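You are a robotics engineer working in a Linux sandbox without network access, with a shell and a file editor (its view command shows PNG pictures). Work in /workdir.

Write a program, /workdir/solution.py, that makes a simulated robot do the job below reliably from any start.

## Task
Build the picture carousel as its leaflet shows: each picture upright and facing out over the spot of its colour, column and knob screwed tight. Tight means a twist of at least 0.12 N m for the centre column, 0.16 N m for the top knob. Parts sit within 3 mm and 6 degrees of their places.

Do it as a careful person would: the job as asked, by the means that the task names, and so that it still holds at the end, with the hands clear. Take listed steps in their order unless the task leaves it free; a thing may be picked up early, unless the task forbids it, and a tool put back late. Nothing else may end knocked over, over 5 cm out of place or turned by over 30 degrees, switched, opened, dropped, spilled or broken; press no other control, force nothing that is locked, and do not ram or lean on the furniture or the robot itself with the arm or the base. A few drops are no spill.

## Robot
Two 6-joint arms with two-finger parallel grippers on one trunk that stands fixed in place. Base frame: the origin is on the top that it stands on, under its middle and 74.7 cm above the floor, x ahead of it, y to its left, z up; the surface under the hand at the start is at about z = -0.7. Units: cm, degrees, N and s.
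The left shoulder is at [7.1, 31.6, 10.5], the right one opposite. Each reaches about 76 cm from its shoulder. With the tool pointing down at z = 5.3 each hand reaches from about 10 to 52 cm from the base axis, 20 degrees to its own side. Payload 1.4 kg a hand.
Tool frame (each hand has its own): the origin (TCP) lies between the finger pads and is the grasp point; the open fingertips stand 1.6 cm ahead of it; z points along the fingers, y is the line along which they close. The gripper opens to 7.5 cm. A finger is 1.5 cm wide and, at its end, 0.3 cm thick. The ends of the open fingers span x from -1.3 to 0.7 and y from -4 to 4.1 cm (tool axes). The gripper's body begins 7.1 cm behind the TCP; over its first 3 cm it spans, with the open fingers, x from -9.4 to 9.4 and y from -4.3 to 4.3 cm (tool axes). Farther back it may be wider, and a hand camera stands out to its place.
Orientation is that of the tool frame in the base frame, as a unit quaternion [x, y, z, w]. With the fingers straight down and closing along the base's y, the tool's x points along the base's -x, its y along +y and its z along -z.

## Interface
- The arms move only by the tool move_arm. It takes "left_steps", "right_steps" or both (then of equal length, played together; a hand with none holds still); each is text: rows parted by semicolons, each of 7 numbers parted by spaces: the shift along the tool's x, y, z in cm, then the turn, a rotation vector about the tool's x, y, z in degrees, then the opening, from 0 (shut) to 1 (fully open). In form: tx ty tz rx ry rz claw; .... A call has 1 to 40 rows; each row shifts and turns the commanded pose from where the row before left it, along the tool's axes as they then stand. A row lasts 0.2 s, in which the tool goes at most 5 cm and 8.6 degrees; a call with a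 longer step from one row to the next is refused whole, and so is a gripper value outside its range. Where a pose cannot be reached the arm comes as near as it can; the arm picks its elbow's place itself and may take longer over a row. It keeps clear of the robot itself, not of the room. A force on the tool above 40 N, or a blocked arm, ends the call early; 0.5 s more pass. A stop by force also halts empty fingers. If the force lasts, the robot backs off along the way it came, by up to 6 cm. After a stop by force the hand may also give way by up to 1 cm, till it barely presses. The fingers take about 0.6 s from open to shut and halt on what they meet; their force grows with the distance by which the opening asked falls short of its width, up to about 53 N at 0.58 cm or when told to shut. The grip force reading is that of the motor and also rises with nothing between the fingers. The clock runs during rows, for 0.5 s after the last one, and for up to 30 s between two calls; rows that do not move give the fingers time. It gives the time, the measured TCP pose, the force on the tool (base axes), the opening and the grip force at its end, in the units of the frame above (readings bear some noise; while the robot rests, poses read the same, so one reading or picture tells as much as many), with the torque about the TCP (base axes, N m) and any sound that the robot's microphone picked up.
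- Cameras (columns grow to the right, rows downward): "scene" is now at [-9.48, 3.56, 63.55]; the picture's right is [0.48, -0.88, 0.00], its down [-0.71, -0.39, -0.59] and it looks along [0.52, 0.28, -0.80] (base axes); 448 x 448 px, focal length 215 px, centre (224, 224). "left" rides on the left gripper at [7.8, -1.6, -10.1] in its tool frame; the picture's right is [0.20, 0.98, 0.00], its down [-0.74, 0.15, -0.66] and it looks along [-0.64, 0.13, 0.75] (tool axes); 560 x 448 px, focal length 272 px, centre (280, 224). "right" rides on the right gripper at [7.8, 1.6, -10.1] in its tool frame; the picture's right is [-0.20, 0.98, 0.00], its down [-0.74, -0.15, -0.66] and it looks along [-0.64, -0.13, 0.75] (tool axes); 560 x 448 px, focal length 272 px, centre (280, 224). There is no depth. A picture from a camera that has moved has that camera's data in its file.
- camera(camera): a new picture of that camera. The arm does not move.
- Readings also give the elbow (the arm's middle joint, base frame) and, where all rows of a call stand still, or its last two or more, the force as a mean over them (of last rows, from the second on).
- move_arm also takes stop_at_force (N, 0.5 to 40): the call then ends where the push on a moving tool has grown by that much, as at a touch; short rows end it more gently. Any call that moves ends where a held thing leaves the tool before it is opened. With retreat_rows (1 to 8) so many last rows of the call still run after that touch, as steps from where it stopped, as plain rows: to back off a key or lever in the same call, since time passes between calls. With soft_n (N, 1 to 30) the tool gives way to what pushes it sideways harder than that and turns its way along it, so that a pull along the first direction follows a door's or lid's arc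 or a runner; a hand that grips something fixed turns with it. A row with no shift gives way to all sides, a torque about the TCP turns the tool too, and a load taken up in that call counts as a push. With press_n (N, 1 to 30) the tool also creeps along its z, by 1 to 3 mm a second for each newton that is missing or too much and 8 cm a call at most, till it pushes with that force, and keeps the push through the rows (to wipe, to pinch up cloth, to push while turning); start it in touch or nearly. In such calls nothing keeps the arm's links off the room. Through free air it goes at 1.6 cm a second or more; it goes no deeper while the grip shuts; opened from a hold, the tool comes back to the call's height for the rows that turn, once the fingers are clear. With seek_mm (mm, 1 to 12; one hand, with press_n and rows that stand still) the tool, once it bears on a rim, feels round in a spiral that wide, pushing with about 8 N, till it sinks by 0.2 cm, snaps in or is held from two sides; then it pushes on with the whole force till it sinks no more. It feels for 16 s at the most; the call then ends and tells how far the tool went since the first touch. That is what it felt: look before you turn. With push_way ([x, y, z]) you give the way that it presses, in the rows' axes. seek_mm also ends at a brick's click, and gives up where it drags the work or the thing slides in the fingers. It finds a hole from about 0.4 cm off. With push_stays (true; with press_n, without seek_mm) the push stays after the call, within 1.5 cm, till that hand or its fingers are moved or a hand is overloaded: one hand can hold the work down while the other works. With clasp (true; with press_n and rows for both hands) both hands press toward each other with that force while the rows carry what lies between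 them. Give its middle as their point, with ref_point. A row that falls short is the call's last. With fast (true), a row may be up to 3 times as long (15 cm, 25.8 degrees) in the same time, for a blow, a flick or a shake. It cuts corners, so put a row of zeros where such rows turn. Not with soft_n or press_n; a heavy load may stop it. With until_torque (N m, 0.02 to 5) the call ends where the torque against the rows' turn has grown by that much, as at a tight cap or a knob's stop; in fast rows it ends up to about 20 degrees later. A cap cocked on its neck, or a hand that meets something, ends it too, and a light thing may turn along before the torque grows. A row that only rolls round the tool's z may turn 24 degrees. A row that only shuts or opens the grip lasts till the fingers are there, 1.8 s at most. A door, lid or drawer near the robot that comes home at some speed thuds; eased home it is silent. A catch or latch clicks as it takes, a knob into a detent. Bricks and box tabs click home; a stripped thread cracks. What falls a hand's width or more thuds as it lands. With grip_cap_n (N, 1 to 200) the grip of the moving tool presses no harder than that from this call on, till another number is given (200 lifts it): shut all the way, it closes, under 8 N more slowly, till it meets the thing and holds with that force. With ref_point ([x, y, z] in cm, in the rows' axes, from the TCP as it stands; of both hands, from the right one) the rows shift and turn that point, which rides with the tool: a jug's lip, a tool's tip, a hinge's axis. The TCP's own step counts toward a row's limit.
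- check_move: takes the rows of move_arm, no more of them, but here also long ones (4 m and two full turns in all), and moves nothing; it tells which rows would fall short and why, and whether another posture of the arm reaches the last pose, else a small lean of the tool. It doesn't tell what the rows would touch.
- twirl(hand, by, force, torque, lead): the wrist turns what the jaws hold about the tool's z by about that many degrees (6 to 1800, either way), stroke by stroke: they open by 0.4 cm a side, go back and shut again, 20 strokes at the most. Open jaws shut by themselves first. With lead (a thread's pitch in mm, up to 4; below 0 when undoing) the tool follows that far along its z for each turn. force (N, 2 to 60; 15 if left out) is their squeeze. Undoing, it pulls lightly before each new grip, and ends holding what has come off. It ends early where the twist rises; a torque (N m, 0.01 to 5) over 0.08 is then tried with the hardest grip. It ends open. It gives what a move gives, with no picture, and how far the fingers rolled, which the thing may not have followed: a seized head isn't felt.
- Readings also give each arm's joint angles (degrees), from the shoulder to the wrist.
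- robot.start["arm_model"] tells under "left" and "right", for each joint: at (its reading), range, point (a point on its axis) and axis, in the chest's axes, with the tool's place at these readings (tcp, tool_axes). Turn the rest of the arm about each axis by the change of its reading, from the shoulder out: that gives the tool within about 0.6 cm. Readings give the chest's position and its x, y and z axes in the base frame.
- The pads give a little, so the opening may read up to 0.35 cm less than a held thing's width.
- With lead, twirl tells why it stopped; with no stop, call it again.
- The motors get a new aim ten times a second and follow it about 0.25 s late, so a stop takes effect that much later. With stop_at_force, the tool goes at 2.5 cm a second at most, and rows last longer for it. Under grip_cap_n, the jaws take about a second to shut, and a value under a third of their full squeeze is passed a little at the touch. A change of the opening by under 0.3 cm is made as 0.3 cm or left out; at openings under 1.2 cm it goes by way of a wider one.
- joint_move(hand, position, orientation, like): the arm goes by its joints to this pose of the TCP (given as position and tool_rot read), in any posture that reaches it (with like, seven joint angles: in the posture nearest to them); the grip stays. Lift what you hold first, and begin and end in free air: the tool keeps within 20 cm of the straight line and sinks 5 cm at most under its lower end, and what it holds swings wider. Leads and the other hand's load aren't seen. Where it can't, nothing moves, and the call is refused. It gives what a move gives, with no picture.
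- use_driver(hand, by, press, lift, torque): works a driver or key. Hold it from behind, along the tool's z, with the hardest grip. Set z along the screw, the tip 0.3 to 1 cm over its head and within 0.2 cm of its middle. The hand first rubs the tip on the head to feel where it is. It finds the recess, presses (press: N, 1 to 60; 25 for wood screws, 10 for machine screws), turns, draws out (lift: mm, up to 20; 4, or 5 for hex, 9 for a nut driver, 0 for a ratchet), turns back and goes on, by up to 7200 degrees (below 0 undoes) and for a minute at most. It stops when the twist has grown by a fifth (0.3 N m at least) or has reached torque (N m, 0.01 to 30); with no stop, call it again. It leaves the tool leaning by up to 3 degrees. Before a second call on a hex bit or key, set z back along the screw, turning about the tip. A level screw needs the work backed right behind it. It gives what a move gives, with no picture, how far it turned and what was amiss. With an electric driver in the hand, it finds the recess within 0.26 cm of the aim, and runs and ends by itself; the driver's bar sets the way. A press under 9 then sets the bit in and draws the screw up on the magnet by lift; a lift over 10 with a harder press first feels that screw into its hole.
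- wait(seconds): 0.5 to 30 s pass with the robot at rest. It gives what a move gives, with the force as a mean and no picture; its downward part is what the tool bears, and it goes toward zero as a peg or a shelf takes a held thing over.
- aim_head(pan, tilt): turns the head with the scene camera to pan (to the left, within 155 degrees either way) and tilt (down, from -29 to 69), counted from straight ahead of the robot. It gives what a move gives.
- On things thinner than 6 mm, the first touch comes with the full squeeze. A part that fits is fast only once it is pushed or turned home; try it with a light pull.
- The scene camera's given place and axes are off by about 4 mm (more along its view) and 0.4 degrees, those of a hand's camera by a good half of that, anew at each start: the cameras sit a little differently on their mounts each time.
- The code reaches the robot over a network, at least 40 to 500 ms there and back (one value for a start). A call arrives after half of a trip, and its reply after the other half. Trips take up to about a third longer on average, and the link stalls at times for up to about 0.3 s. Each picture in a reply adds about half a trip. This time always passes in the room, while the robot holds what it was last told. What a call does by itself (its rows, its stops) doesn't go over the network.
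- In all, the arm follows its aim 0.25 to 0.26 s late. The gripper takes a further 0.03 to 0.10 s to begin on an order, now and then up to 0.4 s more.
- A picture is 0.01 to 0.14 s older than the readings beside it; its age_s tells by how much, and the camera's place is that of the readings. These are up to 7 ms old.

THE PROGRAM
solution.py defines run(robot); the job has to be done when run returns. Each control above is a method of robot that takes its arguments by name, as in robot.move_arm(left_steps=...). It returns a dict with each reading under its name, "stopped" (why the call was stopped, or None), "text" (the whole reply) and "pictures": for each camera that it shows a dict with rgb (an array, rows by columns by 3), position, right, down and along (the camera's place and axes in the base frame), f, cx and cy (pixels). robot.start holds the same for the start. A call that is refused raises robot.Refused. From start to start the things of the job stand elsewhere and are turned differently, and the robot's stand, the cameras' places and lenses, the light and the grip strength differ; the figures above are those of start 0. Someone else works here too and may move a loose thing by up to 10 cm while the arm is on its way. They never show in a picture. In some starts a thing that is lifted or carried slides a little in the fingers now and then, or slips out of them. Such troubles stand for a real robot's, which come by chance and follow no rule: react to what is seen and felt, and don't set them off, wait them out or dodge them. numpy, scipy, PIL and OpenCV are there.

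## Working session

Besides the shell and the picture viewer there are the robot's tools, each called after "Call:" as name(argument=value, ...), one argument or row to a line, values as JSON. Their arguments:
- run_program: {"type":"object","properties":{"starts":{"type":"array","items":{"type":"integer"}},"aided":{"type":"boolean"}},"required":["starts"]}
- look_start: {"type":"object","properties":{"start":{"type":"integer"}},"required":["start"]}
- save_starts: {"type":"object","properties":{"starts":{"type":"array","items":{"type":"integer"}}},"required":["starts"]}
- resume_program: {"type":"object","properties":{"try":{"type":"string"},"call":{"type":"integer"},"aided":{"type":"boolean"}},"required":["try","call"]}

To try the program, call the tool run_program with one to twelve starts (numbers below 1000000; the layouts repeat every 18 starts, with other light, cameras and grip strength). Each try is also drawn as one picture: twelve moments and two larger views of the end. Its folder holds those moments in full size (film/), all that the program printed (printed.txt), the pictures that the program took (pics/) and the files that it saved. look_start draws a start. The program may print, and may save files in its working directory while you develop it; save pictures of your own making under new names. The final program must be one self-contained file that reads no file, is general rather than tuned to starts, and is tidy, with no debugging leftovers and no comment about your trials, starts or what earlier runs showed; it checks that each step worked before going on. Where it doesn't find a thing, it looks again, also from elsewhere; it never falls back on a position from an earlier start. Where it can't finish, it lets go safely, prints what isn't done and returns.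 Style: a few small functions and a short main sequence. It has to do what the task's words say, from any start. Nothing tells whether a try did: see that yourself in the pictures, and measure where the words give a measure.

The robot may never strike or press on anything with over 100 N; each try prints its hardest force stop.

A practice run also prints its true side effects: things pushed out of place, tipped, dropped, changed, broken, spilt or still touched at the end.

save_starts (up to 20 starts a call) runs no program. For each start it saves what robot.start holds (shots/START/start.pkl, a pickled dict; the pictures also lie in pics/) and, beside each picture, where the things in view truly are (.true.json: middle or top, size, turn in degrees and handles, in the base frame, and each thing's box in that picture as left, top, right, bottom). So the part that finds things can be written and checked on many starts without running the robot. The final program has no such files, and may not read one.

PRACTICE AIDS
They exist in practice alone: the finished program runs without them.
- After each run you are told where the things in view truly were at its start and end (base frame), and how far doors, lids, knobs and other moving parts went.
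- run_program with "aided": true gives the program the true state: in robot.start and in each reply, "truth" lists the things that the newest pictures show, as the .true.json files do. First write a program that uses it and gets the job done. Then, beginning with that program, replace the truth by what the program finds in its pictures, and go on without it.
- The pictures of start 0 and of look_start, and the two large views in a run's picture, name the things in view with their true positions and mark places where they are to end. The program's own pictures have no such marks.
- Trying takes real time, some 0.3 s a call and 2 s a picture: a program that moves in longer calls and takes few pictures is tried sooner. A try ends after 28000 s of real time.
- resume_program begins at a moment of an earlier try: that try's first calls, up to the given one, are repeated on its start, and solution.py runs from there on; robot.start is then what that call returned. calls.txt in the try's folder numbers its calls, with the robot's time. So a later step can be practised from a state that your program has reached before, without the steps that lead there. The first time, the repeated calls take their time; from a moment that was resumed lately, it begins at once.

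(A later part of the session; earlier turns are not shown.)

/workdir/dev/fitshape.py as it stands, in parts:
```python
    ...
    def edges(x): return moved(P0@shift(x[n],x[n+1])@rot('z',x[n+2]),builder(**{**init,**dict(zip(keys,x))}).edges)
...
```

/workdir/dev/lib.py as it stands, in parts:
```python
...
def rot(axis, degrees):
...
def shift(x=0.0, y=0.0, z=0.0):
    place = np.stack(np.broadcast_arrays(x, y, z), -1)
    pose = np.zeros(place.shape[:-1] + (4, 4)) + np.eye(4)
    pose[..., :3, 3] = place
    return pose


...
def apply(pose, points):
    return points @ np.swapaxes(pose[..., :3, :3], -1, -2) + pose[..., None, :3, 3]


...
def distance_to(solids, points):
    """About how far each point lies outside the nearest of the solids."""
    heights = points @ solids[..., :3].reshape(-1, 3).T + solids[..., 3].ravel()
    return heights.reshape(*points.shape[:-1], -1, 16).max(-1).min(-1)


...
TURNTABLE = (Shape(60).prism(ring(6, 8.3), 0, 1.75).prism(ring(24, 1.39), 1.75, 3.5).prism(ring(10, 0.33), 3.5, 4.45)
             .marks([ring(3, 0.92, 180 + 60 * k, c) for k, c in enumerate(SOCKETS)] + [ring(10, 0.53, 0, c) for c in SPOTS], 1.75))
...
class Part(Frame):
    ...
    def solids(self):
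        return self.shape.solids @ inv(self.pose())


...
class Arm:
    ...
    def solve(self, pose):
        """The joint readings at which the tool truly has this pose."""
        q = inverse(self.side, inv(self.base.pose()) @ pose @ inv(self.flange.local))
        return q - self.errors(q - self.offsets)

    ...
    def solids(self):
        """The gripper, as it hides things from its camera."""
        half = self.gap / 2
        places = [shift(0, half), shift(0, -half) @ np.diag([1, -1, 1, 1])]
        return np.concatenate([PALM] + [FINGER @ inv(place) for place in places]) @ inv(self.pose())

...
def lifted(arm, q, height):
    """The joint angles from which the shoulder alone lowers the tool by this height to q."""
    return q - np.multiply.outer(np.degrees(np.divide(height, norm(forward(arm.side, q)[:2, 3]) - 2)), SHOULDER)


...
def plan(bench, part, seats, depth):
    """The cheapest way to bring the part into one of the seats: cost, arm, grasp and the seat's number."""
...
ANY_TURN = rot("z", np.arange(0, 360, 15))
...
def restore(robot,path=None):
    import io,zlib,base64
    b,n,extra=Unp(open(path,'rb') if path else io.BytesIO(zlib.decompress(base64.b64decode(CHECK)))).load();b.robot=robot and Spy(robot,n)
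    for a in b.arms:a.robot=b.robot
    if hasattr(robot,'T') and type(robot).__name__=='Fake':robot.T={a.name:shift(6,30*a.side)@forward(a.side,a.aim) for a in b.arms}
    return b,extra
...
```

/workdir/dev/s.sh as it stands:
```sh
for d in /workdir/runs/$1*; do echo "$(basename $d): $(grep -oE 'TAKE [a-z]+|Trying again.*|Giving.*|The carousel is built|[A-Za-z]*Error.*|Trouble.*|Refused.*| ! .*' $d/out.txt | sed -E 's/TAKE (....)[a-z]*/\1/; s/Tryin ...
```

Call:
run_program(
  starts=[117,135,171,189,207,184,191,185,192,197,212,195],
  aided=true,
)

```text
start 117: the program ran to its end; ended at 1865 s after 1030 calls; force stops 0; side effects: none; picture: runs/040_start117/film.png
truly, at the start (base frame, cm): carousel foot middle [42.9, 20.9, 0.6], turned 44.0 degrees; nylon glide middle [37.5, -2.1, 0.1], turned 44.0 degrees; turntable middle [30.2, 35.9, 1.4], turned 148.0 degrees; grooved post middle [65.6, 33.9, 4.9], turned -99.0 degrees; grooved post middle [62.5, 30.2, 4.9], turned -99.0 degrees; grooved post middle [59.5, 26.5, 4.9], turned -99.0 degrees; grooved post middle [69.3, 30.8, 4.9], turned -99.0 degrees; grooved post middle [66.2, 27.1, 4.9], turned -99.0 degrees; grooved post middle [63.2, 23.4, 4.9], turned -99.0 degrees; small red picture middle [24.2, 4.2, 3.8], turned -129.0 degrees; small yellow picture middle [25.0, 14.9, 3.8], turned -129.0 degrees; small green picture middle [34.6, 7.0, 3.8], turned -129.0 degrees; small blue picture middle [19.5, 8.1, 3.8], turned -129.0 degrees; small orange picture middle [29.0, 0.2, 3.8], turned -129.0 degrees; small purple picture middle [29.8, 11.0, 3.8], turned -129.0 degrees; carousel roof middle [59.5, 65.0, 0.0], turned 50.0 degrees
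truly, at the end (base frame, cm): turntable middle [42.9, 20.9, 3.6], turned -88.0 degrees; grooved post middle [43.2, 14.4, 7.3], turned 152.0 degrees; grooved post middle [37.3, 17.4, 7.3], turned 93.0 degrees; grooved post middle [48.5, 24.5, 7.3], turned 153.0 degrees; grooved post middle [42.6, 27.5, 7.3], turned 92.0 degrees; grooved post middle [37.1, 24.0, 7.3], turned 152.0 degrees; small orange picture middle [37.2, 20.7, 7.5], turned -88.0 degrees; small purple picture middle [40.2, 16.0, 7.5], turned -28.0 degrees; carousel roof middle [42.9, 20.9, 12.9], turned -28.0 degrees; brass collar middle [42.9, 20.9, 14.2], turned 62.0 degrees; top knob middle [42.9, 20.9, 15.7], turned -36.0 degrees; oak frame leaflet middle [24.1, -47.0, 12.4], turned -129.0 degrees; red wedge middle [23.9, -11.2, 0.6], turned -39.0 degrees; short oak bar middle [12.0, -17.0, 0.1], turned -39.0 degrees; long oak bar middle [15.9, -12.4, 0.1], turned -39.0 degrees; red wedge middle [15.4, -4.2, 0.6], turned -39.0 degrees

start 135: the program ran to its end; ended at 1364 s after 794 calls; force stops 0; side effects: pc post on the floor; picture: runs/040_start135/film.png
truly, at the start (base frame, cm): carousel foot middle [49.2, 28.6, 1.3], turned 44.0 degrees; nylon glide middle [49.1, 10.6, 0.8], turned 44.0 degrees; nylon glide middle [46.5, 8.1, 0.8], turned 44.0 degrees; turntable middle [36.5, 43.7, 2.1], turned 148.0 degrees; grooved post middle [68.9, 37.9, 5.6], turned -99.0 degrees; grooved post middle [65.8, 34.2, 5.6], turned -99.0 degrees; grooved post middle [75.6, 38.6, 5.6], turned -99.0 degrees; grooved post middle [72.6, 34.9, 5.6], turned -99.0 degrees; grooved post middle [69.5, 31.1, 5.6], turned -99.0 degrees; small red picture middle [30.6, 11.9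, 4.6], turned -129.0 degrees; small yellow picture middle [31.4, 22.6, 4.6], turned -129.0 degrees; small green picture middle [41.0, 14.8, 4.6], turned -129.0 degrees; small blue picture middle [25.8, 15.8, 4.6], turned -129.0 degrees; small orange picture middle [35.4, 8.0, 4.6], turned -129.0 degrees; small purple picture middle [36.2, 18.7, 4.6], turned -129.0 degrees; carousel roof middle [65.9, 72.7, 0.8], turned 50.0 degrees
truly, at the end (base frame, cm): carousel foot middle [49.3, 28.6, 1.3], turned 44.0 degrees; turntable middle [49.3, 28.6, 4.4], turned -22.0 degrees; grooved post middle [44.1, 24.5, 8.1], turned -22.0 degrees; grooved post middle [54.5, 32.7, 8.1], turned 38.0 degrees; grooved post middle [55.4, 26.1, 8.1], turned -22.0 degrees; grooved post middle [15.5, 61.0, -73.2], turned 80.0 degrees; grooved post middle [48.4, 35.1, 8.1], turned -141.0 degrees; grooved post middle [50.2, 22.0, 8.1], turned 38.0 degrees; small red picture middle [30.6, 11.9, 4.6], turned -129.0 degrees; small yellow picture middle [31.4, 22.6, 4.6], turned -129.0 degrees; small green picture middle [41.0, 14.8, 4.6], turned -129.0 degrees; small blue picture middle [25.8, 15.8, 4.6], turned -129.0 degrees; small orange picture middle [35.4, 8.0, 4.6], turned -129.0 degrees; small purple picture middle [36.2, 18.7, 4.6], turned -129.0 degrees; carousel roof middle [65.9, 72.7, 0.8], turned 50.0 degrees; centre column middle [49.3, 28.6, 10.9], turned 127.0 degrees

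start 171: the program ran to its end; ended at 1901 s after 1078 calls; force stops 0; side effects: none; picture: runs/040_start171/film.png
truly, at the start (base frame, cm): carousel foot middle [42.9, 20.9, 0.7], turned 44.0 degrees; turntable middle [30.2, 35.9, 1.5], turned 148.0 degrees; grooved post middle [65.6, 33.9, 5.0], turned -99.0 degrees; grooved post middle [62.5, 30.2, 5.0], turned -99.0 degrees; grooved post middle [59.5, 26.5, 5.0], turned -99.0 degrees; grooved post middle [69.3, 30.8, 5.0], turned -99.0 degrees; grooved post middle [66.2, 27.1, 5.0], turned -99.0 degrees; grooved post middle [63.2, 23.4, 5.0], turned -99.0 degrees; small red picture middle [24.2, 4.2, 3.9], turned -129.0 degrees; small yellow picture middle [25.0, 14.9, 3.9], turned -129.0 degrees; small green picture middle [34.6, 7.0, 3.9], turned -129.0 degrees; small blue picture middle [19.5, 8.1, 3.9], turned -129.0 degrees; small orange picture middle [29.0, 0.2, 3.9], turned -129.0 degrees; small purple picture middle [29.8, 11.0, 3.9], turned -129.0 degrees; carousel roof middle [59.5, 65.0, 0.1], turned 50.0 degrees; brass collar middle [34.8, -4.7, 0.1], turned 44.0 degrees
truly, at the end (base frame, cm): turntable middle [42.9, 20.9, 3.8], turned -93.0 degrees; grooved post middle [42.6, 14.3, 7.5], turned 147.0 degrees; grooved post middle [37.0, 17.9, 7.5], turned 87.0 degrees; grooved post middle [48.8, 23.9, 7.5], turned 27.0 degrees; grooved post middle [43.2, 27.5, 7.5], turned 87.0 degrees; grooved post middle [37.4, 24.5, 7.5], turned 147.0 degrees; small orange picture middle [37.2, 21.3, 7.6], turned -94.0 degrees; small purple picture middle [39.8, 16.2, 7.6], turned -33.0 degrees; carousel roof middle [42.9, 20.9, 13.0], turned -33.0 degrees; brass collar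 middle [42.9, 20.9, 14.4], turned 57.0 degrees; top knob middle [42.9, 20.9, 15.8], turned -30.0 degrees; oak frame leaflet middle [24.1, -47.0, 12.5], turned -129.0 degrees; red wedge middle [23.9, -11.2, 0.7], turned -39.0 degrees; short oak bar middle [12.0, -17.0, 0.2], turned -39.0 degrees; long oak bar middle [15.9, -12.4, 0.2], turned -39.0 degrees; red wedge middle [15.4, -4.2, 0.7], turned -39.0 degrees

start 189: the program ran to its end; ended at 1608 s after 868 calls; force stops 0; side effects: pc post on the floor; picture: runs/040_start189/film.png
truly, at the start (base frame, cm): carousel foot middle [49.2, 28.6, 0.8], turned 44.0 degrees; nylon glide middle [49.1, 10.6, 0.3], turned 44.0 degrees; nylon glide middle [46.5, 8.1, 0.3], turned 44.0 degrees; turntable middle [36.5, 43.7, 1.6], turned 148.0 degrees; grooved post middle [68.9, 37.9, 5.1], turned -99.0 degrees; grooved post middle [65.8, 34.2, 5.1], turned -99.0 degrees; grooved post middle [75.6, 38.6, 5.1], turned -99.0 degrees; grooved post middle [72.6, 34.9, 5.1], turned -99.0 degrees; grooved post middle [69.5, 31.1, 5.1], turned -99.0 degrees; small red picture middle [30.6, 11.9, 4.1], turned -129.0 degrees; small yellow picture middle [31.4, 22.6, 4.1], turned -129.0 degrees; small green picture middle [41.0, 14.8, 4.1], turned -129.0 degrees; small blue picture middle [25.8, 15.8, 4.1], turned -129.0 degrees; small orange picture middle [35.4, 8.0, 4.1], turned -129.0 degrees; small purple picture middle [36.2, 18.7, 4.1], turned -129.0 degrees; carousel roof middle [65.9, 72.7, 0.3], turned 50.0 degrees
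truly, at the end (base frame, cm): turntable middle [49.3, 28.6, 3.9], turned -28.0 degrees; grooved post middle [43.7, 25.2, 7.6], turned -28.0 degrees; grooved post middle [54.9, 32.1, 7.6], turned 32.0 degrees; grooved post middle [55.1, 25.5, 7.6], turned -28.0 degrees; grooved post middle [0.4, 72.9, -73.7], turned -86.0 degrees; grooved post middle [49.1, 35.2, 7.6], turned -148.0 degrees; grooved post middle [49.5, 22.0, 7.6], turned 32.0 degrees; small red picture middle [30.6, 11.9, 4.1], turned -129.0 degrees; small yellow picture middle [31.4, 22.6, 4.1], turned -129.0 degrees; small green picture middle [41.0, 14.8, 4.1], turned -129.0 degrees; small blue picture middle [25.8, 15.8, 4.1], turned -129.0 degrees; small orange picture middle [35.4, 8.0, 4.1], turned -129.0 degrees; small purple picture middle [36.2, 18.7, 4.1], turned -129.0 degrees; carousel roof middle [65.9, 72.7, 0.3], turned 50.0 degrees; brass collar middle [41.1, 3.0, 0.2], turned 44.0 degrees; centre column middle [49.3, 28.6, 10.4], turned 55.0 degrees

start 207: the program ran to its end; ended at 2219 s after 1414 calls; force stops 0; side effects: none; picture: runs/040_start207/film.png
truly, at the start (base frame, cm): carousel foot middle [49.2, 28.6, 1.2], turned 44.0 degrees; nylon glide middle [49.1, 10.6, 0.7], turned 44.0 degrees; nylon glide middle [46.5, 8.1, 0.7], turned 44.0 degrees; turntable middle [36.5, 43.7, 2.0], turned 148.0 degrees; grooved post middle [71.9, 41.6, 5.5], turned -99.0 degrees; grooved post middle [68.9, 37.9, 5.5], turned -99.0 degrees; grooved post middle [65.8, 34.2, 5.5], turned -99.0 degrees; grooved post middle [75.6, 38.6, 5.5], turned -99.0 degrees; grooved post middle [72.6, 34.9, 5.5], turned -99.0 degrees; grooved post middle [69.5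, 31.1, 5.5], turned -99.0 degrees; small red picture middle [30.6, 11.9, 4.4], turned -129.0 degrees; small yellow picture middle [31.4, 22.6, 4.4], turned -129.0 degrees; small green picture middle [41.0, 14.8, 4.4], turned -129.0 degrees; small blue picture middle [25.8, 15.8, 4.4], turned -129.0 degrees; small orange picture middle [35.4, 8.0, 4.4], turned -129.0 degrees; small purple picture middle [36.2, 18.7, 4.4], turned -129.0 degrees
truly, at the end (base frame, cm): turntable middle [49.3, 28.6, 4.3], turned 30.0 degrees; grooved post middle [49.3, 22.0, 8.0], turned 30.0 degrees; grooved post middle [49.3, 35.2, 8.0], turned 90.0 degrees; grooved post middle [43.6, 25.4, 8.0], turned -30.0 degrees; grooved post middle [43.6, 32.0, 8.0], turned -90.0 degrees; small yellow picture middle [46.5, 33.6, 8.1], turned -151.0 degrees; small green picture middle [43.7, 28.7, 8.1], turned -90.0 degrees; small blue picture middle [46.5, 23.7, 8.1], turned -30.0 degrees; carousel roof middle [49.3, 28.6, 13.5], turned -90.0 degrees; brass collar middle [49.3, 28.6, 14.9], turned 0.0 degrees; top knob middle [49.3, 28.6, 16.3], turned -116.0 degrees; oak frame leaflet middle [30.5, -39.3, 13.0], turned -129.0 degrees; short oak bar middle [18.4, -9.3, 0.7], turned -39.0 degrees; red wedge middle [30.3, -3.5, 1.2], turned -39.0 degrees; long oak bar middle [22.2, -4.6, 0.7], turned -39.0 degrees; red wedge middle [21.8, 3.5, 1.2], turned -39.0 degrees

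start 184: the program ran to its end; ended at 1785 s after 955 calls; force stops 0; side effects: none; picture: runs/040_start184/film.png
truly, at the start (base frame, cm): carousel foot middle [27.7, 29.6, 1.3], turned 92.0 degrees; turntable middle [19.8, 51.2, 2.0], turned -16.0 degrees; grooved post middle [44.3, 55.8, 5.6], turned -63.0 degrees; grooved post middle [44.1, 51.0, 5.6], turned -63.0 degrees; grooved post middle [43.8, 46.2, 5.6], turned -63.0 degrees; grooved post middle [49.1, 55.5, 5.6], turned -63.0 degrees; grooved post middle [48.9, 50.7, 5.6], turned -63.0 degrees; grooved post middle [48.6, 45.9, 5.6], turned -63.0 degrees; small red picture middle [28.6, 7.4, 4.5], turned -93.0 degrees; small yellow picture middle [22.9, 16.5, 4.5], turned -93.0 degrees; small green picture middle [35.2, 15.8, 4.5], turned -93.0 degrees; small blue picture middle [22.4, 7.7, 4.5], turned -93.0 degrees; small orange picture middle [34.8, 7.0, 4.5], turned -93.0 degrees; small purple picture middle [29.1, 16.1, 4.5], turned -93.0 degrees; carousel roof middle [14.7, 73.6, 0.7], turned -101.0 degrees; centre column middle [51.4, 61.1, 5.0], turned -95.0 degrees
truly, at the end (base frame, cm): turntable middle [27.7, 29.7, 4.3], turned -171.0 degrees; grooved post middle [25.3, 23.6, 8.0], turned -111.0 degrees; grooved post middle [31.8, 24.5, 8.0], turned -172.0 degrees; grooved post middle [34.2, 30.7, 8.0], turned -111.0 degrees; grooved post middle [21.2, 28.7, 8.0], turned -172.0 degrees; grooved post middle [23.6, 34.8, 8.0], turned -111.0 degrees; grooved post middle [30.1, 35.8, 8.0], turned -51.0 degrees; small red picture middle [23.2, 26.2, 8.2], turned -51.0 degrees; small orange picture middle [26.8, 35.3, 8.2], turned -172.0 degrees; small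 purple picture middle [22.4, 31.8, 8.2], turned -112.0 degrees; carousel roof middle [27.7, 29.7, 13.6], turned 69.0 degrees; brass collar middle [27.7, 29.6, 14.9], turned 15.0 degrees; top knob middle [27.7, 29.7, 16.3], turned -83.0 degrees

start 191: the program ran to its end; ended at 1905 s after 919 calls; force stops 0; side effects: none; picture: runs/040_start191/film.png
truly, at the start (base frame, cm): carousel foot middle [33.2, 38.9, 1.5], turned 100.0 degrees; turntable middle [12.8, 53.4, 2.3], turned 122.0 degrees; grooved post middle [41.9, 63.0, 5.8], turned -58.0 degrees; grooved post middle [42.1, 58.2, 5.8], turned -58.0 degrees; grooved post middle [42.2, 53.4, 5.8], turned -58.0 degrees; grooved post middle [46.7, 63.2, 5.8], turned -58.0 degrees; grooved post middle [46.9, 58.4, 5.8], turned -58.0 degrees; grooved post middle [47.0, 53.6, 5.8], turned -58.0 degrees; small red picture middle [30.6, 13.4, 4.7], turned -88.0 degrees; small yellow picture middle [24.1, 21.9, 4.7], turned -88.0 degrees; small green picture middle [36.5, 22.4, 4.7], turned -88.0 degrees; small blue picture middle [24.4, 13.1, 4.7], turned -88.0 degrees; small orange picture middle [36.8, 13.6, 4.7], turned -88.0 degrees; small purple picture middle [30.3, 22.2, 4.7], turned -88.0 degrees; carousel roof middle [16.9, 77.5, 0.9], turned -93.0 degrees; centre column middle [46.8, 70.1, 5.2], turned -120.0 degrees
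truly, at the end (base frame, cm): turntable middle [33.2, 39.0, 4.5], turned -146.0 degrees; grooved post middle [27.2, 41.9, 8.2], turned 153.0 degrees; grooved post middle [27.7, 35.3, 8.2], turned 94.0 degrees; grooved post middle [33.6, 32.4, 8.2], turned 153.0 degrees; grooved post middle [32.8, 45.5, 8.2], turned 94.0 degrees; grooved post middle [38.7, 42.6, 8.2], turned 153.0 degrees; small red picture middle [30.6, 33.9, 8.4], turned -26.0 degrees; small orange picture middle [30.0, 43.7, 8.4], turned -147.0 degrees; small purple picture middle [27.4, 38.7, 8.4], turned -87.0 degrees; carousel roof middle [33.2, 38.9, 13.8], turned 94.0 degrees; brass collar middle [33.2, 38.9, 15.1], turned 39.0 degrees; top knob middle [33.2, 39.0, 16.6], turned -67.0 degrees

start 185: the program ran to its end; ended at 702 s after 369 calls; force stops 0; side effects: none; picture: runs/040_start185/film.png
truly, at the start (base frame, cm): carousel foot middle [25.9, -0.1, 1.3], turned 10.0 degrees; nylon glide middle [41.8, -9.7, 0.8], turned 98.0 degrees; nylon glide middle [42.3, -13.2, 0.8], turned 98.0 degrees; turntable middle [22.0, 24.7, 2.1], turned 19.0 degrees; grooved post middle [40.1, 27.0, 5.6], turned -59.0 degrees; grooved post middle [40.1, 22.2, 5.6], turned -59.0 degrees; grooved post middle [40.2, 17.4, 5.6], turned -59.0 degrees; grooved post middle [44.9, 27.0, 5.6], turned -59.0 degrees; grooved post middle [44.9, 22.2, 5.6], turned -59.0 degrees; grooved post middle [45.0, 17.4, 5.6], turned -59.0 degrees; small red picture middle [27.7, -22.4, 4.6], turned -89.0 degrees; small yellow picture middle [21.4, -13.7, 4.6], turned -89.0 degrees; small green picture middle [33.8, -13.5, 4.6], turned -89.0 degrees; small blue picture middle [21.5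, -22.5, 4.6], turned -89.0 degrees; small orange picture middle [33.9, -22.3, 4.6], turned -89.0 degrees; small purple picture middle [27.6, -13.6, 4.6], turned -89.0 degrees
truly, at the end (base frame, cm): carousel foot middle [25.9, -0.1, 1.3], turned 10.0 degrees; turntable middle [19.9, 13.8, 2.1], turned -115.0 degrees; grooved post middle [40.1, 27.0, 5.6], turned -59.0 degrees; grooved post middle [40.1, 22.2, 5.6], turned -59.0 degrees; grooved post middle [40.2, 17.4, 5.6], turned -59.0 degrees; grooved post middle [44.9, 27.0, 5.6], turned -59.0 degrees; grooved post middle [44.9, 22.2, 5.6], turned -59.0 degrees; grooved post middle [45.0, 17.4, 5.6], turned -59.0 degrees; small red picture middle [27.7, -22.4, 4.6], turned -89.0 degrees; small yellow picture middle [21.2, -13.8, 4.6], turned -89.0 degrees; small green picture middle [33.8, -13.5, 4.6], turned -89.0 degrees; small blue picture middle [21.5, -22.5, 4.6], turned -89.0 degrees; small orange picture middle [33.9, -22.3, 4.6], turned -89.0 degrees; small purple picture middle [27.6, -13.7, 4.6], turned -89.0 degrees; carousel roof middle [34.5, 49.0, 0.8], turned 75.0 degrees; centre column middle [43.4, 34.9, 5.0], turned -120.0 degrees

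start 192: the program ran to its end; ended at 1648 s after 1025 calls; force stops 0; side effects: none; picture: runs/040_start192/film.png
truly, at the start (base frame, cm): carousel foot middle [22.2, 39.3, 1.3], turned 130.0 degrees; turntable middle [11.0, 60.6, 2.1], turned 73.0 degrees; grooved post middle [37.9, 64.3, 5.6], turned -57.0 degrees; grooved post middle [38.2, 59.5, 5.6], turned -57.0 degrees; grooved post middle [38.5, 54.7, 5.6], turned -57.0 degrees; grooved post middle [42.7, 64.6, 5.6], turned -57.0 degrees; grooved post middle [43.0, 59.8, 5.6], turned -57.0 degrees; grooved post middle [43.3, 55.0, 5.6], turned -57.0 degrees; small red picture middle [27.8, 14.4, 4.6], turned -87.0 degrees; small yellow picture middle [21.0, 22.8, 4.6], turned -87.0 degrees; small green picture middle [33.4, 23.6, 4.6], turned -87.0 degrees; small blue picture middle [21.6, 14.0, 4.6], turned -87.0 degrees; small orange picture middle [33.9, 14.8, 4.6], turned -87.0 degrees; small purple picture middle [27.2, 23.2, 4.6], turned -87.0 degrees; carousel roof middle [28.4, 84.5, 0.8], turned -170.0 degrees; brass collar middle [41.2, 22.1, 0.7], turned 92.0 degrees
truly, at the end (base frame, cm): turntable middle [22.2, 39.3, 4.4], turned -180.0 degrees; grooved post middle [25.5, 33.5, 8.1], turned 180.0 degrees; grooved post middle [18.9, 33.5, 8.1], turned 120.0 degrees; grooved post middle [18.8, 44.9, 8.1], turned 120.0 degrees; grooved post middle [15.6, 39.2, 8.1], turned -180.0 degrees; small red picture middle [17.3, 36.4, 8.2], turned -60.0 degrees; small yellow picture middle [22.2, 33.6, 8.2], turned 0.0 degrees; small purple picture middle [17.2, 42.0, 8.2], turned -120.0 degrees; carousel roof middle [22.2, 39.3, 13.6], turned 0.0 degrees;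 brass collar middle [22.2, 39.3, 15.0], turned -4.0 degrees; top knob middle [22.2, 39.3, 16.4], turned -103.0 degrees

start 197: the program ran to its end; ended at 1600 s after 955 calls; force stops 0; side effects: none; picture: runs/040_start197/film.png
truly, at the start (base frame, cm): carousel foot middle [33.2, -4.3, 0.8], turned 5.0 degrees; nylon glide middle [44.6, -18.6, 0.3], turned 91.0 degrees; nylon glide middle [44.7, -22.2, 0.3], turned 91.0 degrees; nylon glide middle [44.7, -25.8, 0.3], turned 91.0 degrees; turntable middle [14.8, 14.6, 1.6], turned -8.0 degrees; grooved post middle [44.0, 21.0, 5.1], turned -61.0 degrees; grooved post middle [43.9, 16.2, 5.1], turned -61.0 degrees; grooved post middle [43.9, 11.4, 5.1], turned -61.0 degrees; grooved post middle [48.8, 21.0, 5.1], turned -61.0 degrees; grooved post middle [48.7, 16.2, 5.1], turned -61.0 degrees; grooved post middle [48.7, 11.4, 5.1], turned -61.0 degrees; small red picture middle [30.1, -28.0, 4.0], turned -91.0 degrees; small yellow picture middle [24.1, -19.1, 4.0], turned -91.0 degrees; small green picture middle [36.5, -19.2, 4.0], turned -91.0 degrees; small blue picture middle [24.0, -27.9, 4.0], turned -91.0 degrees; small orange picture middle [36.3, -28.0, 4.0], turned -91.0 degrees
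truly, at the end (base frame, cm): turntable middle [33.1, -4.3, 3.9], turned 170.0 degrees; grooved post middle [28.9, -9.3, 7.6], turned -130.0 degrees; grooved post middle [37.4, 0.7, 7.6], turned -70.0 degrees; grooved post middle [26.7, -3.1, 7.6], turned -70.0 degrees; grooved post middle [30.9, 1.9, 7.6], turned -130.0 degrees; small red picture middle [27.8, -6.3, 7.7], turned -70.0 degrees; small purple picture middle [28.8, -0.6, 7.7], turned -130.0 degrees; carousel roof middle [33.2, -4.3, 13.1], turned 50.0 degrees; centre column middle [33.1, -4.3, 10.4], turned 35.0 degrees; top knob middle [33.1, -4.3, 15.9], turned 25.0 degrees

start 212: the program ran to its end; ended at 2390 s after 1113 calls; force stops 0; side effects: none; picture: runs/040_start212/film.png
truly, at the start (base frame, cm): carousel foot middle [22.2, -20.5, 0.7], turned -7.0 degrees; nylon glide middle [47.1, -31.0, 0.2], turned 86.0 degrees; nylon glide middle [46.8, -34.6, 0.2], turned 86.0 degrees; nylon glide middle [46.5, -38.2, 0.2], turned 86.0 degrees; turntable middle [22.1, -0.3, 1.5], turned -90.0 degrees; grooved post middle [42.0, 6.1, 5.0], turned -55.0 degrees; grooved post middle [42.3, 1.4, 5.0], turned -55.0 degrees; grooved post middle [42.7, -3.4, 5.0], turned -55.0 degrees; grooved post middle [46.7, 6.5, 5.0], turned -55.0 degrees; grooved post middle [47.1, 1.7, 5.0], turned -55.0 degrees; grooved post middle [47.5, -3.0, 5.0], turned -55.0 degrees; small red picture middle [32.9, -44.0, 4.0], turned -85.0 degrees; small yellow picture middle [26.0, -35.7, 4.0], turned -85.0 degrees; small green picture middle [38.3, -34.7, 4.0], turned -85.0 degrees; small orange picture middle [39.0, -43.5, 4.0], turned -85.0 degrees; small purple picture middle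 [32.1, -35.2, 4.0], turned -85.0 degrees
truly, at the end (base frame, cm): turntable middle [22.2, -20.5, 3.8], turned -59.0 degrees; grooved post middle [18.9, -14.8, 7.5], turned 121.0 degrees; grooved post middle [15.6, -20.5, 7.5], turned -179.0 degrees; grooved post middle [19.0, -26.2, 7.5], turned -119.0 degrees; grooved post middle [25.4, -14.7, 7.5], turned -180.0 degrees; small red picture middle [27.2, -23.3, 7.6], turned 61.0 degrees; small green picture middle [22.2, -14.8, 7.6], turned -179.0 degrees; small blue picture middle [17.3, -17.6, 7.6], turned -119.0 degrees; small orange picture middle [17.4, -23.4, 7.6], turned -60.0 degrees; small purple picture middle [22.3, -26.2, 7.6], turned 1.0 degrees; carousel roof middle [22.2, -20.5, 13.0], turned -180.0 degrees; brass collar middle [22.2, -20.5, 14.4], turned 126.0 degrees; centre column middle [22.2, -20.5, 10.3], turned -49.0 degrees; top knob middle [22.2, -20.5, 15.8], turned 15.0 degrees

start 195: the program ran to its end; ended at 1894 s after 977 calls; force stops 0; side effects: none; picture: runs/040_start195/film.png
truly, at the start (base frame, cm): carousel foot middle [16.0, 11.7, 1.0], turned -99.0 degrees; turntable middle [25.6, 30.6, 1.7], turned -98.0 degrees; grooved post middle [39.3, 34.5, 5.3], turned -62.0 degrees; grooved post middle [39.1, 29.7, 5.3], turned -62.0 degrees; grooved post middle [39.0, 24.9, 5.3], turned -62.0 degrees; grooved post middle [44.1, 34.4, 5.3], turned -62.0 degrees; grooved post middle [43.9, 29.6, 5.3], turned -62.0 degrees; grooved post middle [43.7, 24.8, 5.3], turned -62.0 degrees; small red picture middle [24.5, -14.2, 4.2], turned -92.0 degrees; small yellow picture middle [18.6, -5.2, 4.2], turned -92.0 degrees; small green picture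 middle [31.0, -5.6, 4.2], turned -92.0 degrees; small blue picture middle [18.3, -14.0, 4.2], turned -92.0 degrees; small orange picture middle [30.7, -14.4, 4.2], turned -92.0 degrees; small purple picture middle [24.8, -5.4, 4.2], turned -92.0 degrees; carousel roof middle [12.3, 52.9, 0.4], turned -114.0 degrees; brass collar middle [40.2, -9.6, 0.3], turned 90.0 degrees
truly, at the end (base frame, cm): turntable middle [16.0, 11.7, 4.0], turned -147.0 degrees; grooved post middle [10.1, 14.7, 7.7], turned 34.0 degrees; grooved post middle [15.6, 18.3, 7.7], turned -26.0 degrees; grooved post middle [21.5, 15.3, 7.7], turned 34.0 degrees; grooved post middle [16.4, 5.1, 7.7], turned 34.0 degrees; grooved post middle [21.9, 8.7, 7.7], turned -27.0 degrees; grooved post middle [10.5, 8.1, 7.7], turned -27.0 degrees; small red picture middle [13.4, 6.6, 7.9], turned -26.0 degrees; small blue picture middle [18.6, 16.8, 7.9], turned 153.0 degrees; small purple picture middle [10.3, 11.3, 7.9], turned -86.0 degrees; carousel roof middle [16.0, 11.7, 13.2], turned 93.0 degrees; brass collar middle [16.0, 11.7, 14.6], turned 63.0 degrees; top knob middle [16.0, 11.7, 16.0], turned -34.0 degrees
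```

```bash
cd /workdir; sh dev/s.sh 040 | sed -E 's/colu pict/cP/g' | cut -c1-700
```

```text
040_start117: 3 glid turn 2 colu 2 post colu post 2 colu post 2 colu 2 post pict 2 cP cP cP cP cP roof coll knob The carousel is built 
040_start135: 3 glid turn colu ~ column is not where it was. 4 colu post colu 2 post 2 colu post 2 colu post colu post ~ post does not go in. 3 ~ post is out of reach. Giving up, since the post is out of reach. Not done: posts, pictures, roof, collar, knob. ! move_arm heard: thud 
040_start171: glid ! move_arm stopped in row 3 (left hand): the held thing left the tool; the commanded pose is now the measured 3 glid turn 2 colu 2 post colu post 2 colu 3 post 2 cP cP cP cP cP cP roof coll knob The carousel is built 
040_start184: 3 glid turn 2 colu 6 post cP cP cP cP cP cP roof coll knob The carousel is built 
040_start185: 3 glid turn 4 ~ left hand could not be lined up. Giving up, since the left hand could not be lined up. Not done: turntable, column, posts, pictures, roof, coll 
040_start189: 3 glid turn 4 colu post colu 2 post 2 colu post ~ left hand could not be lined up. post 2 colu post colu post ~ post has slipped. 3 ~ post is out of reach. Giving up, since the post is out of reach. Not done: posts, pictures, roof, collar, knob. ! move_arm heard: thud, thud 
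040_start191: 3 glid turn colu 6 post cP cP cP cP cP cP roof coll knob The carousel is built 
040_start192: 3 glid turn 2 colu 5 post 2 colu post cP cP cP cP cP cP roof coll knob The carousel is built 
040_start195: 3 glid turn 2 colu 6 post cP cP cP cP cP cP roof coll 2 knob The carousel is built 
040_start197: 3 glid turn 2 colu 6 post colu 2 pict 2 cP cP cP cP roof coll knob The carousel is built 
040_start207: 3 glid turn 4 colu post colu 2 post 2 colu post 2 colu post colu post 2 cP 2 cP cP cP cP cP roof coll knob The carousel is built 
040_start212: 3 glid turn colu 2 post 2 colu 4 post 2 cP cP cP cP cP cP roof coll knob The carousel is built 
```

```bash
cd /workdir; awk '/TAKE turn/{f=1} f' runs/040_start185/out.txt | cut -c1-260 | head -70
```

```text
TAKE turntable t=195.7 call=119 left pitch 5 [14, -11, 136, 54, 88, 4]
  #42 turntable 0.83  m2.8 m1.1 m0.3
  #43 turntable 0.82  m1.0
  #44 turntable 0.74  pad 2.68 (-.18 -.05) gap 2.7
  #45 turntable 0.74 
  #46 turntable 0.72 (.7 -.4 -.2 -7.8 -14.7 -3.2) ERR (.10 .05 .00) z 6.75 tilt 25 0
  #47 turntable 0.75  ERR (-.04 .08 -.05) z 5.25 tilt 10 0
  #48 turntable 0.74  ERR (-.04 .08 -.07) z 5.25 tilt 10 0 m19.1 m22.6 m22.6 m22.5 m22.4
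  #49 turntable 0.74  ERR (.02 .14 -.15) z 3.35 tilt 7 0 m21.9 m22.2 m21.9 m21.9 m21.8
  #50 turntable 0.74  ERR (.09 .14 -.20) z 3.35 tilt 6 0 m21.2 m21.4 m21.3 m21.9 m21.6
  #51 turntable 0.73  ERR (.05 .14 -.19) z 3.35 tilt 6 0 m20.9 m21.2 m21.2 m21.0 m21.3
  #52 turntable 0.74  ERR (.14 .07 -.19) z 3.35 tilt 6 0 m21.6 m21.4 m21.2 m21.1 m21.2
  #53 turntable 0.75  ERR (.04 .07 -.10) z 3.25 tilt 6 0 m20.7 m21.4 m20.9 m20.8 m20.9Trying again, since the left hand could not be lined up.

  #54 picture rack 0.68 , roof 0.70 , post rack 0.53 (.2 .2 -.2 -.1 -.0 -.6), foot 0.89 , tray 0.80 
  #55 turntable 0.75 (.8 -.4 -.1 -8.1 -17.6 -.0) ERR (.21 -.08 -.03) z 5.85 tilt 26 0
  #56 turntable 0.72  ERR (.10 -.01 -.01) z 4.45 tilt 10 0
  #57 turntable 0.74  ERR (.12 -.00 -.05) z 4.45 tilt 10 0 m20.0 MOVED yellow picture (-.3 -.1 .0) 0 tilt 4 m20.1 m19.9 m19.9 m20.0
  #58 turntable 0.77  ERR (.14 -.03 -.18) z 3.45 tilt 7 0 m19.4 m19.6 m19.7 m20.1 m19.7
  #59 turntable 0.76  ERR (.16 -.08 -.15) z 3.45 tilt 7 0 m19.7 m20.1 m20.1 m20.0 m19.9
  #60 turntable 0.77  ERR (.21 -.03 -.11) z 3.35 tilt 7 0 m19.6 m20.0 m19.9 m19.8 m19.9
  #61 turntable 0.77  ERR (.13 -.05 -.19) z 3.45 tilt 7 0 m19.5 m21.2 m20.8 m21.0 m20.8
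  #62 turntable 0.76  ERR (.15 -.01 -.12) z 3.35 tilt 7 0 m20.2 m20.8 m21.0 m20.8 m20.7Trying again, since the left hand could not be lined up.

  #63 picture rack 0.70 (.1 -.1 -.2 .1 -.0 .2), roof 0.70 , post rack 0.52 (.2 .1 -.2 -.0 -.0 -.1), foot 0.88 , tray 0.79 
  #64 foot 0.68 , turntable 0.75  ERR (.15 -.06 -.06) z 3.35 tilt 6 0
  #65 turntable 0.79  ERR (.09 -.00 -.00) z 5.25 tilt 5 0
  #66 turntable 0.78  ERR (.09 -.01 -.01) z 5.25 tilt 5 0 m4.4 m5.0 m3.6 m2.8 m2.5
  #67 turntable 0.78  ERR (.08 .06 -.06) z 3.75 tilt 2 0 m2.5 m2.8 m2.2 m3.1 m2.6
  #68 turntable 0.78  ERR (.07 .07 -.08) z 3.85 tilt 2 0 m2.6 m2.4 m2.7 m2.7 m2.8
  #69 turntable 0.79  ERR (.12 .02 -.10) z 3.85 tilt 2 0 m2.3 m3.2 m2.7 m2.8 m2.6
  #70 turntable 0.79  ERR (.13 -.00 -.02) z 3.75 tilt 2 0 m2.2 m2.6 m2.2 m3.1 m2.9
  #71 turntable 0.80  ERR (.05 .00 -.04) z 3.85 tilt 2 0 m2.8 m2.4 m2.4 m2.2 m2.4Trying again, since the left hand could not be lined up.

  #72 picture rack 0.70 , roof 0.70 , post rack 0.52 (.2 .1 -.3 -.0 -.0 -.0), foot 0.88 , tray 0.80 
  #73 foot 0.89 , turntable 0.76  ERR (.05 -.02 -.08) z 3.65 tilt 7 0
  #74 turntable 0.79  ERR (.15 -.09 .03) z 4.95 tilt 5 0
  #75 turntable 0.78  ERR (.13 -.10 .04) z 4.95 tilt 5 0 m4.4 m3.0 m2.9 m2.1 m2.8
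  #76 turntable 0.79  ERR (.07 -.09 -.01) z 3.55 tilt 2 0 m2.0 m3.2 m1.9 m2.6 m2.4
  #77 turntable 0.80  ERR (-.02 .02 -.04) z 3.55 tilt 2 0 m2.4 m2.9 m2.8 m2.0 m2.2
  #78 turntable 0.79  ERR (.04 -.12 -.00) z 3.55 tilt 2 0 m2.0 m2.6 m2.3 m2.7 m2.3
  #79 turntable 0.79  ERR (-.06 -.05 -.03) z 3.55 tilt 2 0 m2.8 m2.5 m3.2 m2.0 m2.6
  #80 turntable 0.80  ERR (-.02 -.11 -.01) z 3.55 tilt 2 0 m2.3 m3.0 m2.4 m2.6 m2.5Trying again, since the left hand could not be lined up.

  #81 picture rack 0.70 , roof 0.69 , post rack 0.52 (.2 .1 -.2 -.0 -.0 -.0), foot 0.89 , tray 0.81 
  #82 foot 0.85 , turntable 0.76 (-.1 .1 -.4 .9 1.9 -.1) ERR (.06 -.03 -.00) z 3.35 tilt 6 0
  #83 turntable 0.79  ERR (.02 -.09 .05) z 5.05 tilt 5 0
  #84 turntable 0.77  ERR (.02 -.09 .05) z 5.05 tilt 5 0 m7.0 m3.1 m5.1 m2.6 m2.9
  #85 turntable 0.80  ERR (-.03 -.02 -.02) z 3.45 tilt 1 0 m2.7 m3.2 m2.4 m2.0 m1.8
  #86 turntable 0.79  ERR (-.03 -.14 .04) z 3.35 tilt 1 0 m2.5 m2.4 m2.5 m2.3 m2.0
  #87 turntable 0.79  ERR (.00 -.04 .03) z 3.35 tilt 1 0 m2.3 m2.8 m2.1 m2.4 m2.5
  #88 turntable 0.78  ERR (-.12 -.11 -.04) z 3.45 tilt 1 0 m2.3 m2.2 m1.7 m2.5 m2.6
  #89 turntable 0.78  ERR (.04 .01 -.04) z 3.45 tilt 2 0 m1.8 m2.8 m2.3 m2.6 m2.9Giving up, since the left hand could not be lined up. Not done: turntable, column, posts, pictures, roof, collar, knob.
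```

```bash
cd /workdir; cat dev/mont.py; cat dev/o.sh; sed -n '125,135p' runs/040_start185/calls.txt | cut -c1-200
```

```text
import sys,pickle,cv2,numpy as np,glob
run=sorted(glob.glob(f'/workdir/runs/{sys.argv[1]}*'))[0]
idx=eval(sys.argv[2]);cols=int(sys.argv[3]);sc=float(sys.argv[4]);raw=len(sys.argv)>5
if raw:shots=pickle.load(open(run+'/log.pkl','rb'))[1]
ims=[]
for i in idx:
    im=(255*(shots[i]['rgb'][::-1,::-1,::-1]/255)**.7).astype(np.uint8) if raw else cv2.imread(f'{run}/o{i}.jpg')
    im=cv2.resize(im,(int(560*sc),int(448*sc)),interpolation=cv2.INTER_AREA if not raw else cv2.INTER_CUBIC)
    cv2.putText(im,f"{i}",(5,18),0,.6,(0,255,255),2);ims.append(im)
while len(ims)%cols: ims.append(ims[0]*0)
cv2.imwrite('/workdir/v/m.png',np.vstack([np.hstack(ims[i:i+cols]) for i in range(0,len(ims),cols)]))
d=$(ls -d /workdir/runs/${1}* | tail -1); cut -c1-${W:-200} $d/out.txt | grep -v '^$' | grep -Ev "${V:-zzzz}" | tail -c ${C:-7000}
125 207.5 s move_arm
126 210.5 s move_arm
127 212.4 s move_arm
128 214.4 s move_arm
129 216.4 s move_arm
130 216.5 s camera
131 217.8 s move_arm
132 219.2 s move_arm
133 219.3 s camera
134 222.7 s move_arm
135 223.5 s joint_move
```

```bash
cd /workdir; python3 dev/mont.py 040_start185 "[44,45,46,53,55,62,64,67,54]" 3 0.8
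```

```text
(no output)
```

View /workdir/v/m.png

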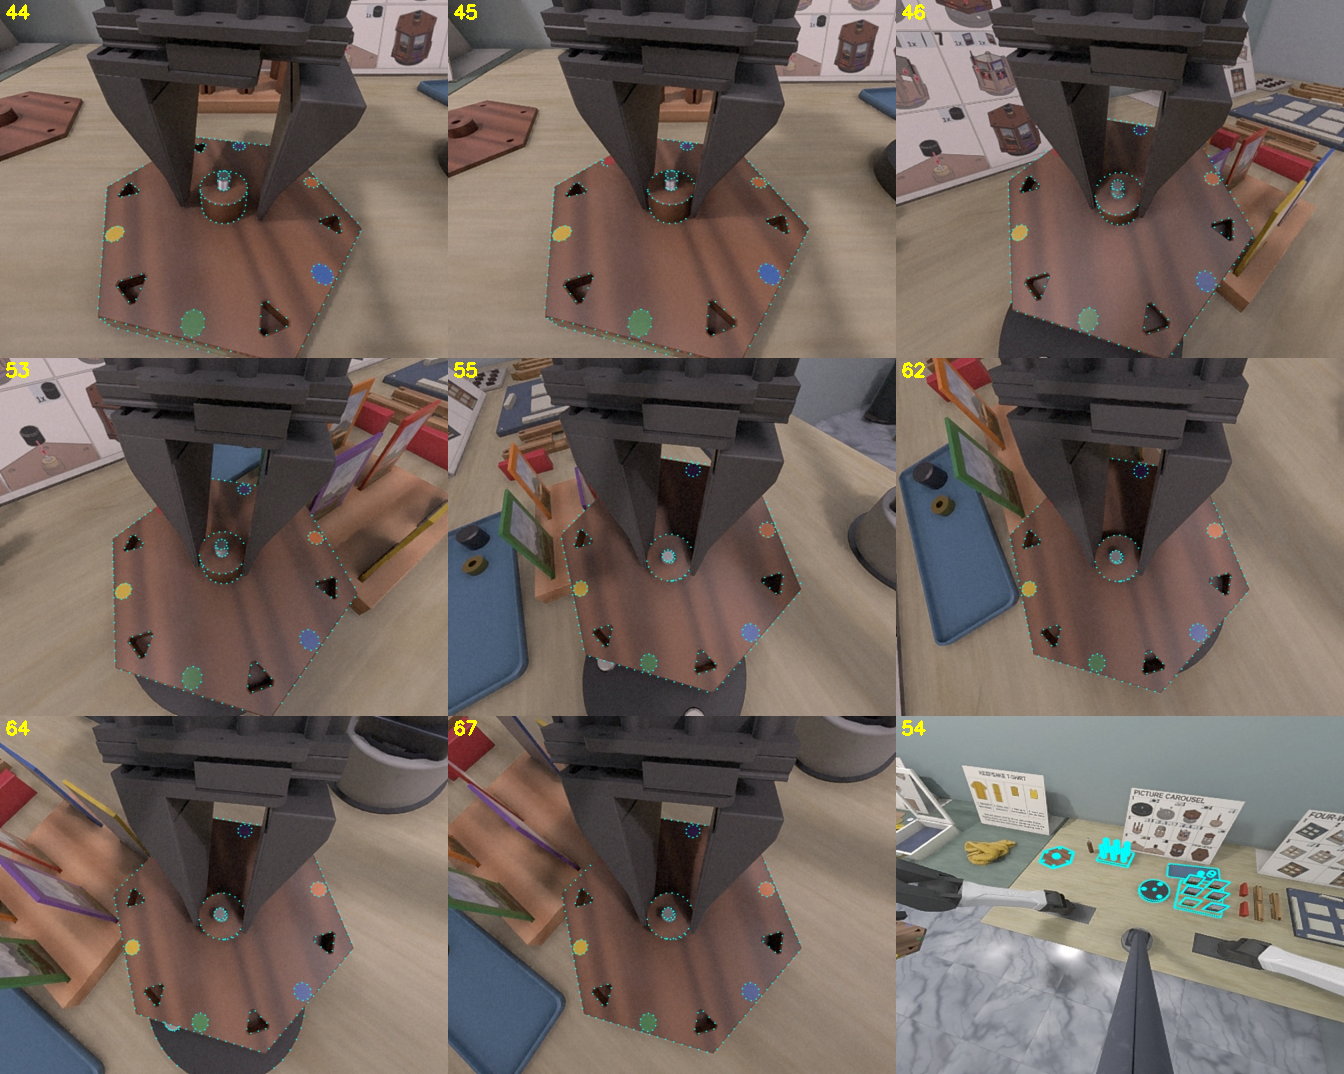

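```bash
cd /workdir/dev; ls ../runs/040_start185/c*.pkl; python3 - <<'E'
from lib import *
import glob
f=sorted(glob.glob('../runs/040_start185/c[0-9]*.pkl'),key=lambda s:int(s.split('/c')[-1][:-4]))[-1]
b,_=restore(None,f)
seats=shift(0,0,2.3)@ANY_TURN
c,arm,g,n=plan(b,b.turntable,b.foot.pose()@seats,0.65)
for aside in (4,0):
    pose=b.foot.pose()@shift(0,0,.65)@seats[n]@g
    q=lifted(arm,arm.solve(pose@rot('y',-aside)@shift(-aside)),np.arange(3,10))
    P=apply(arm.pose(q)@inv(g),TURNTABLE.edges[:,0])
    S=np.concatenate([p.solids() for p in b.pictures])
    print(aside,distance_to(S,P).min(1))
E
```

```text
../runs/040_start185/c117.pkl
../runs/040_start185/c64.pkl
../runs/040_start185/c89.pkl
../runs/040_start185/cal.pkl
4 [0.07 0.02 0.71 1.68 2.15 2.99 3.77]
0 [2.2  2.14 2.1  2.1  2.7  3.5  4.25]
```

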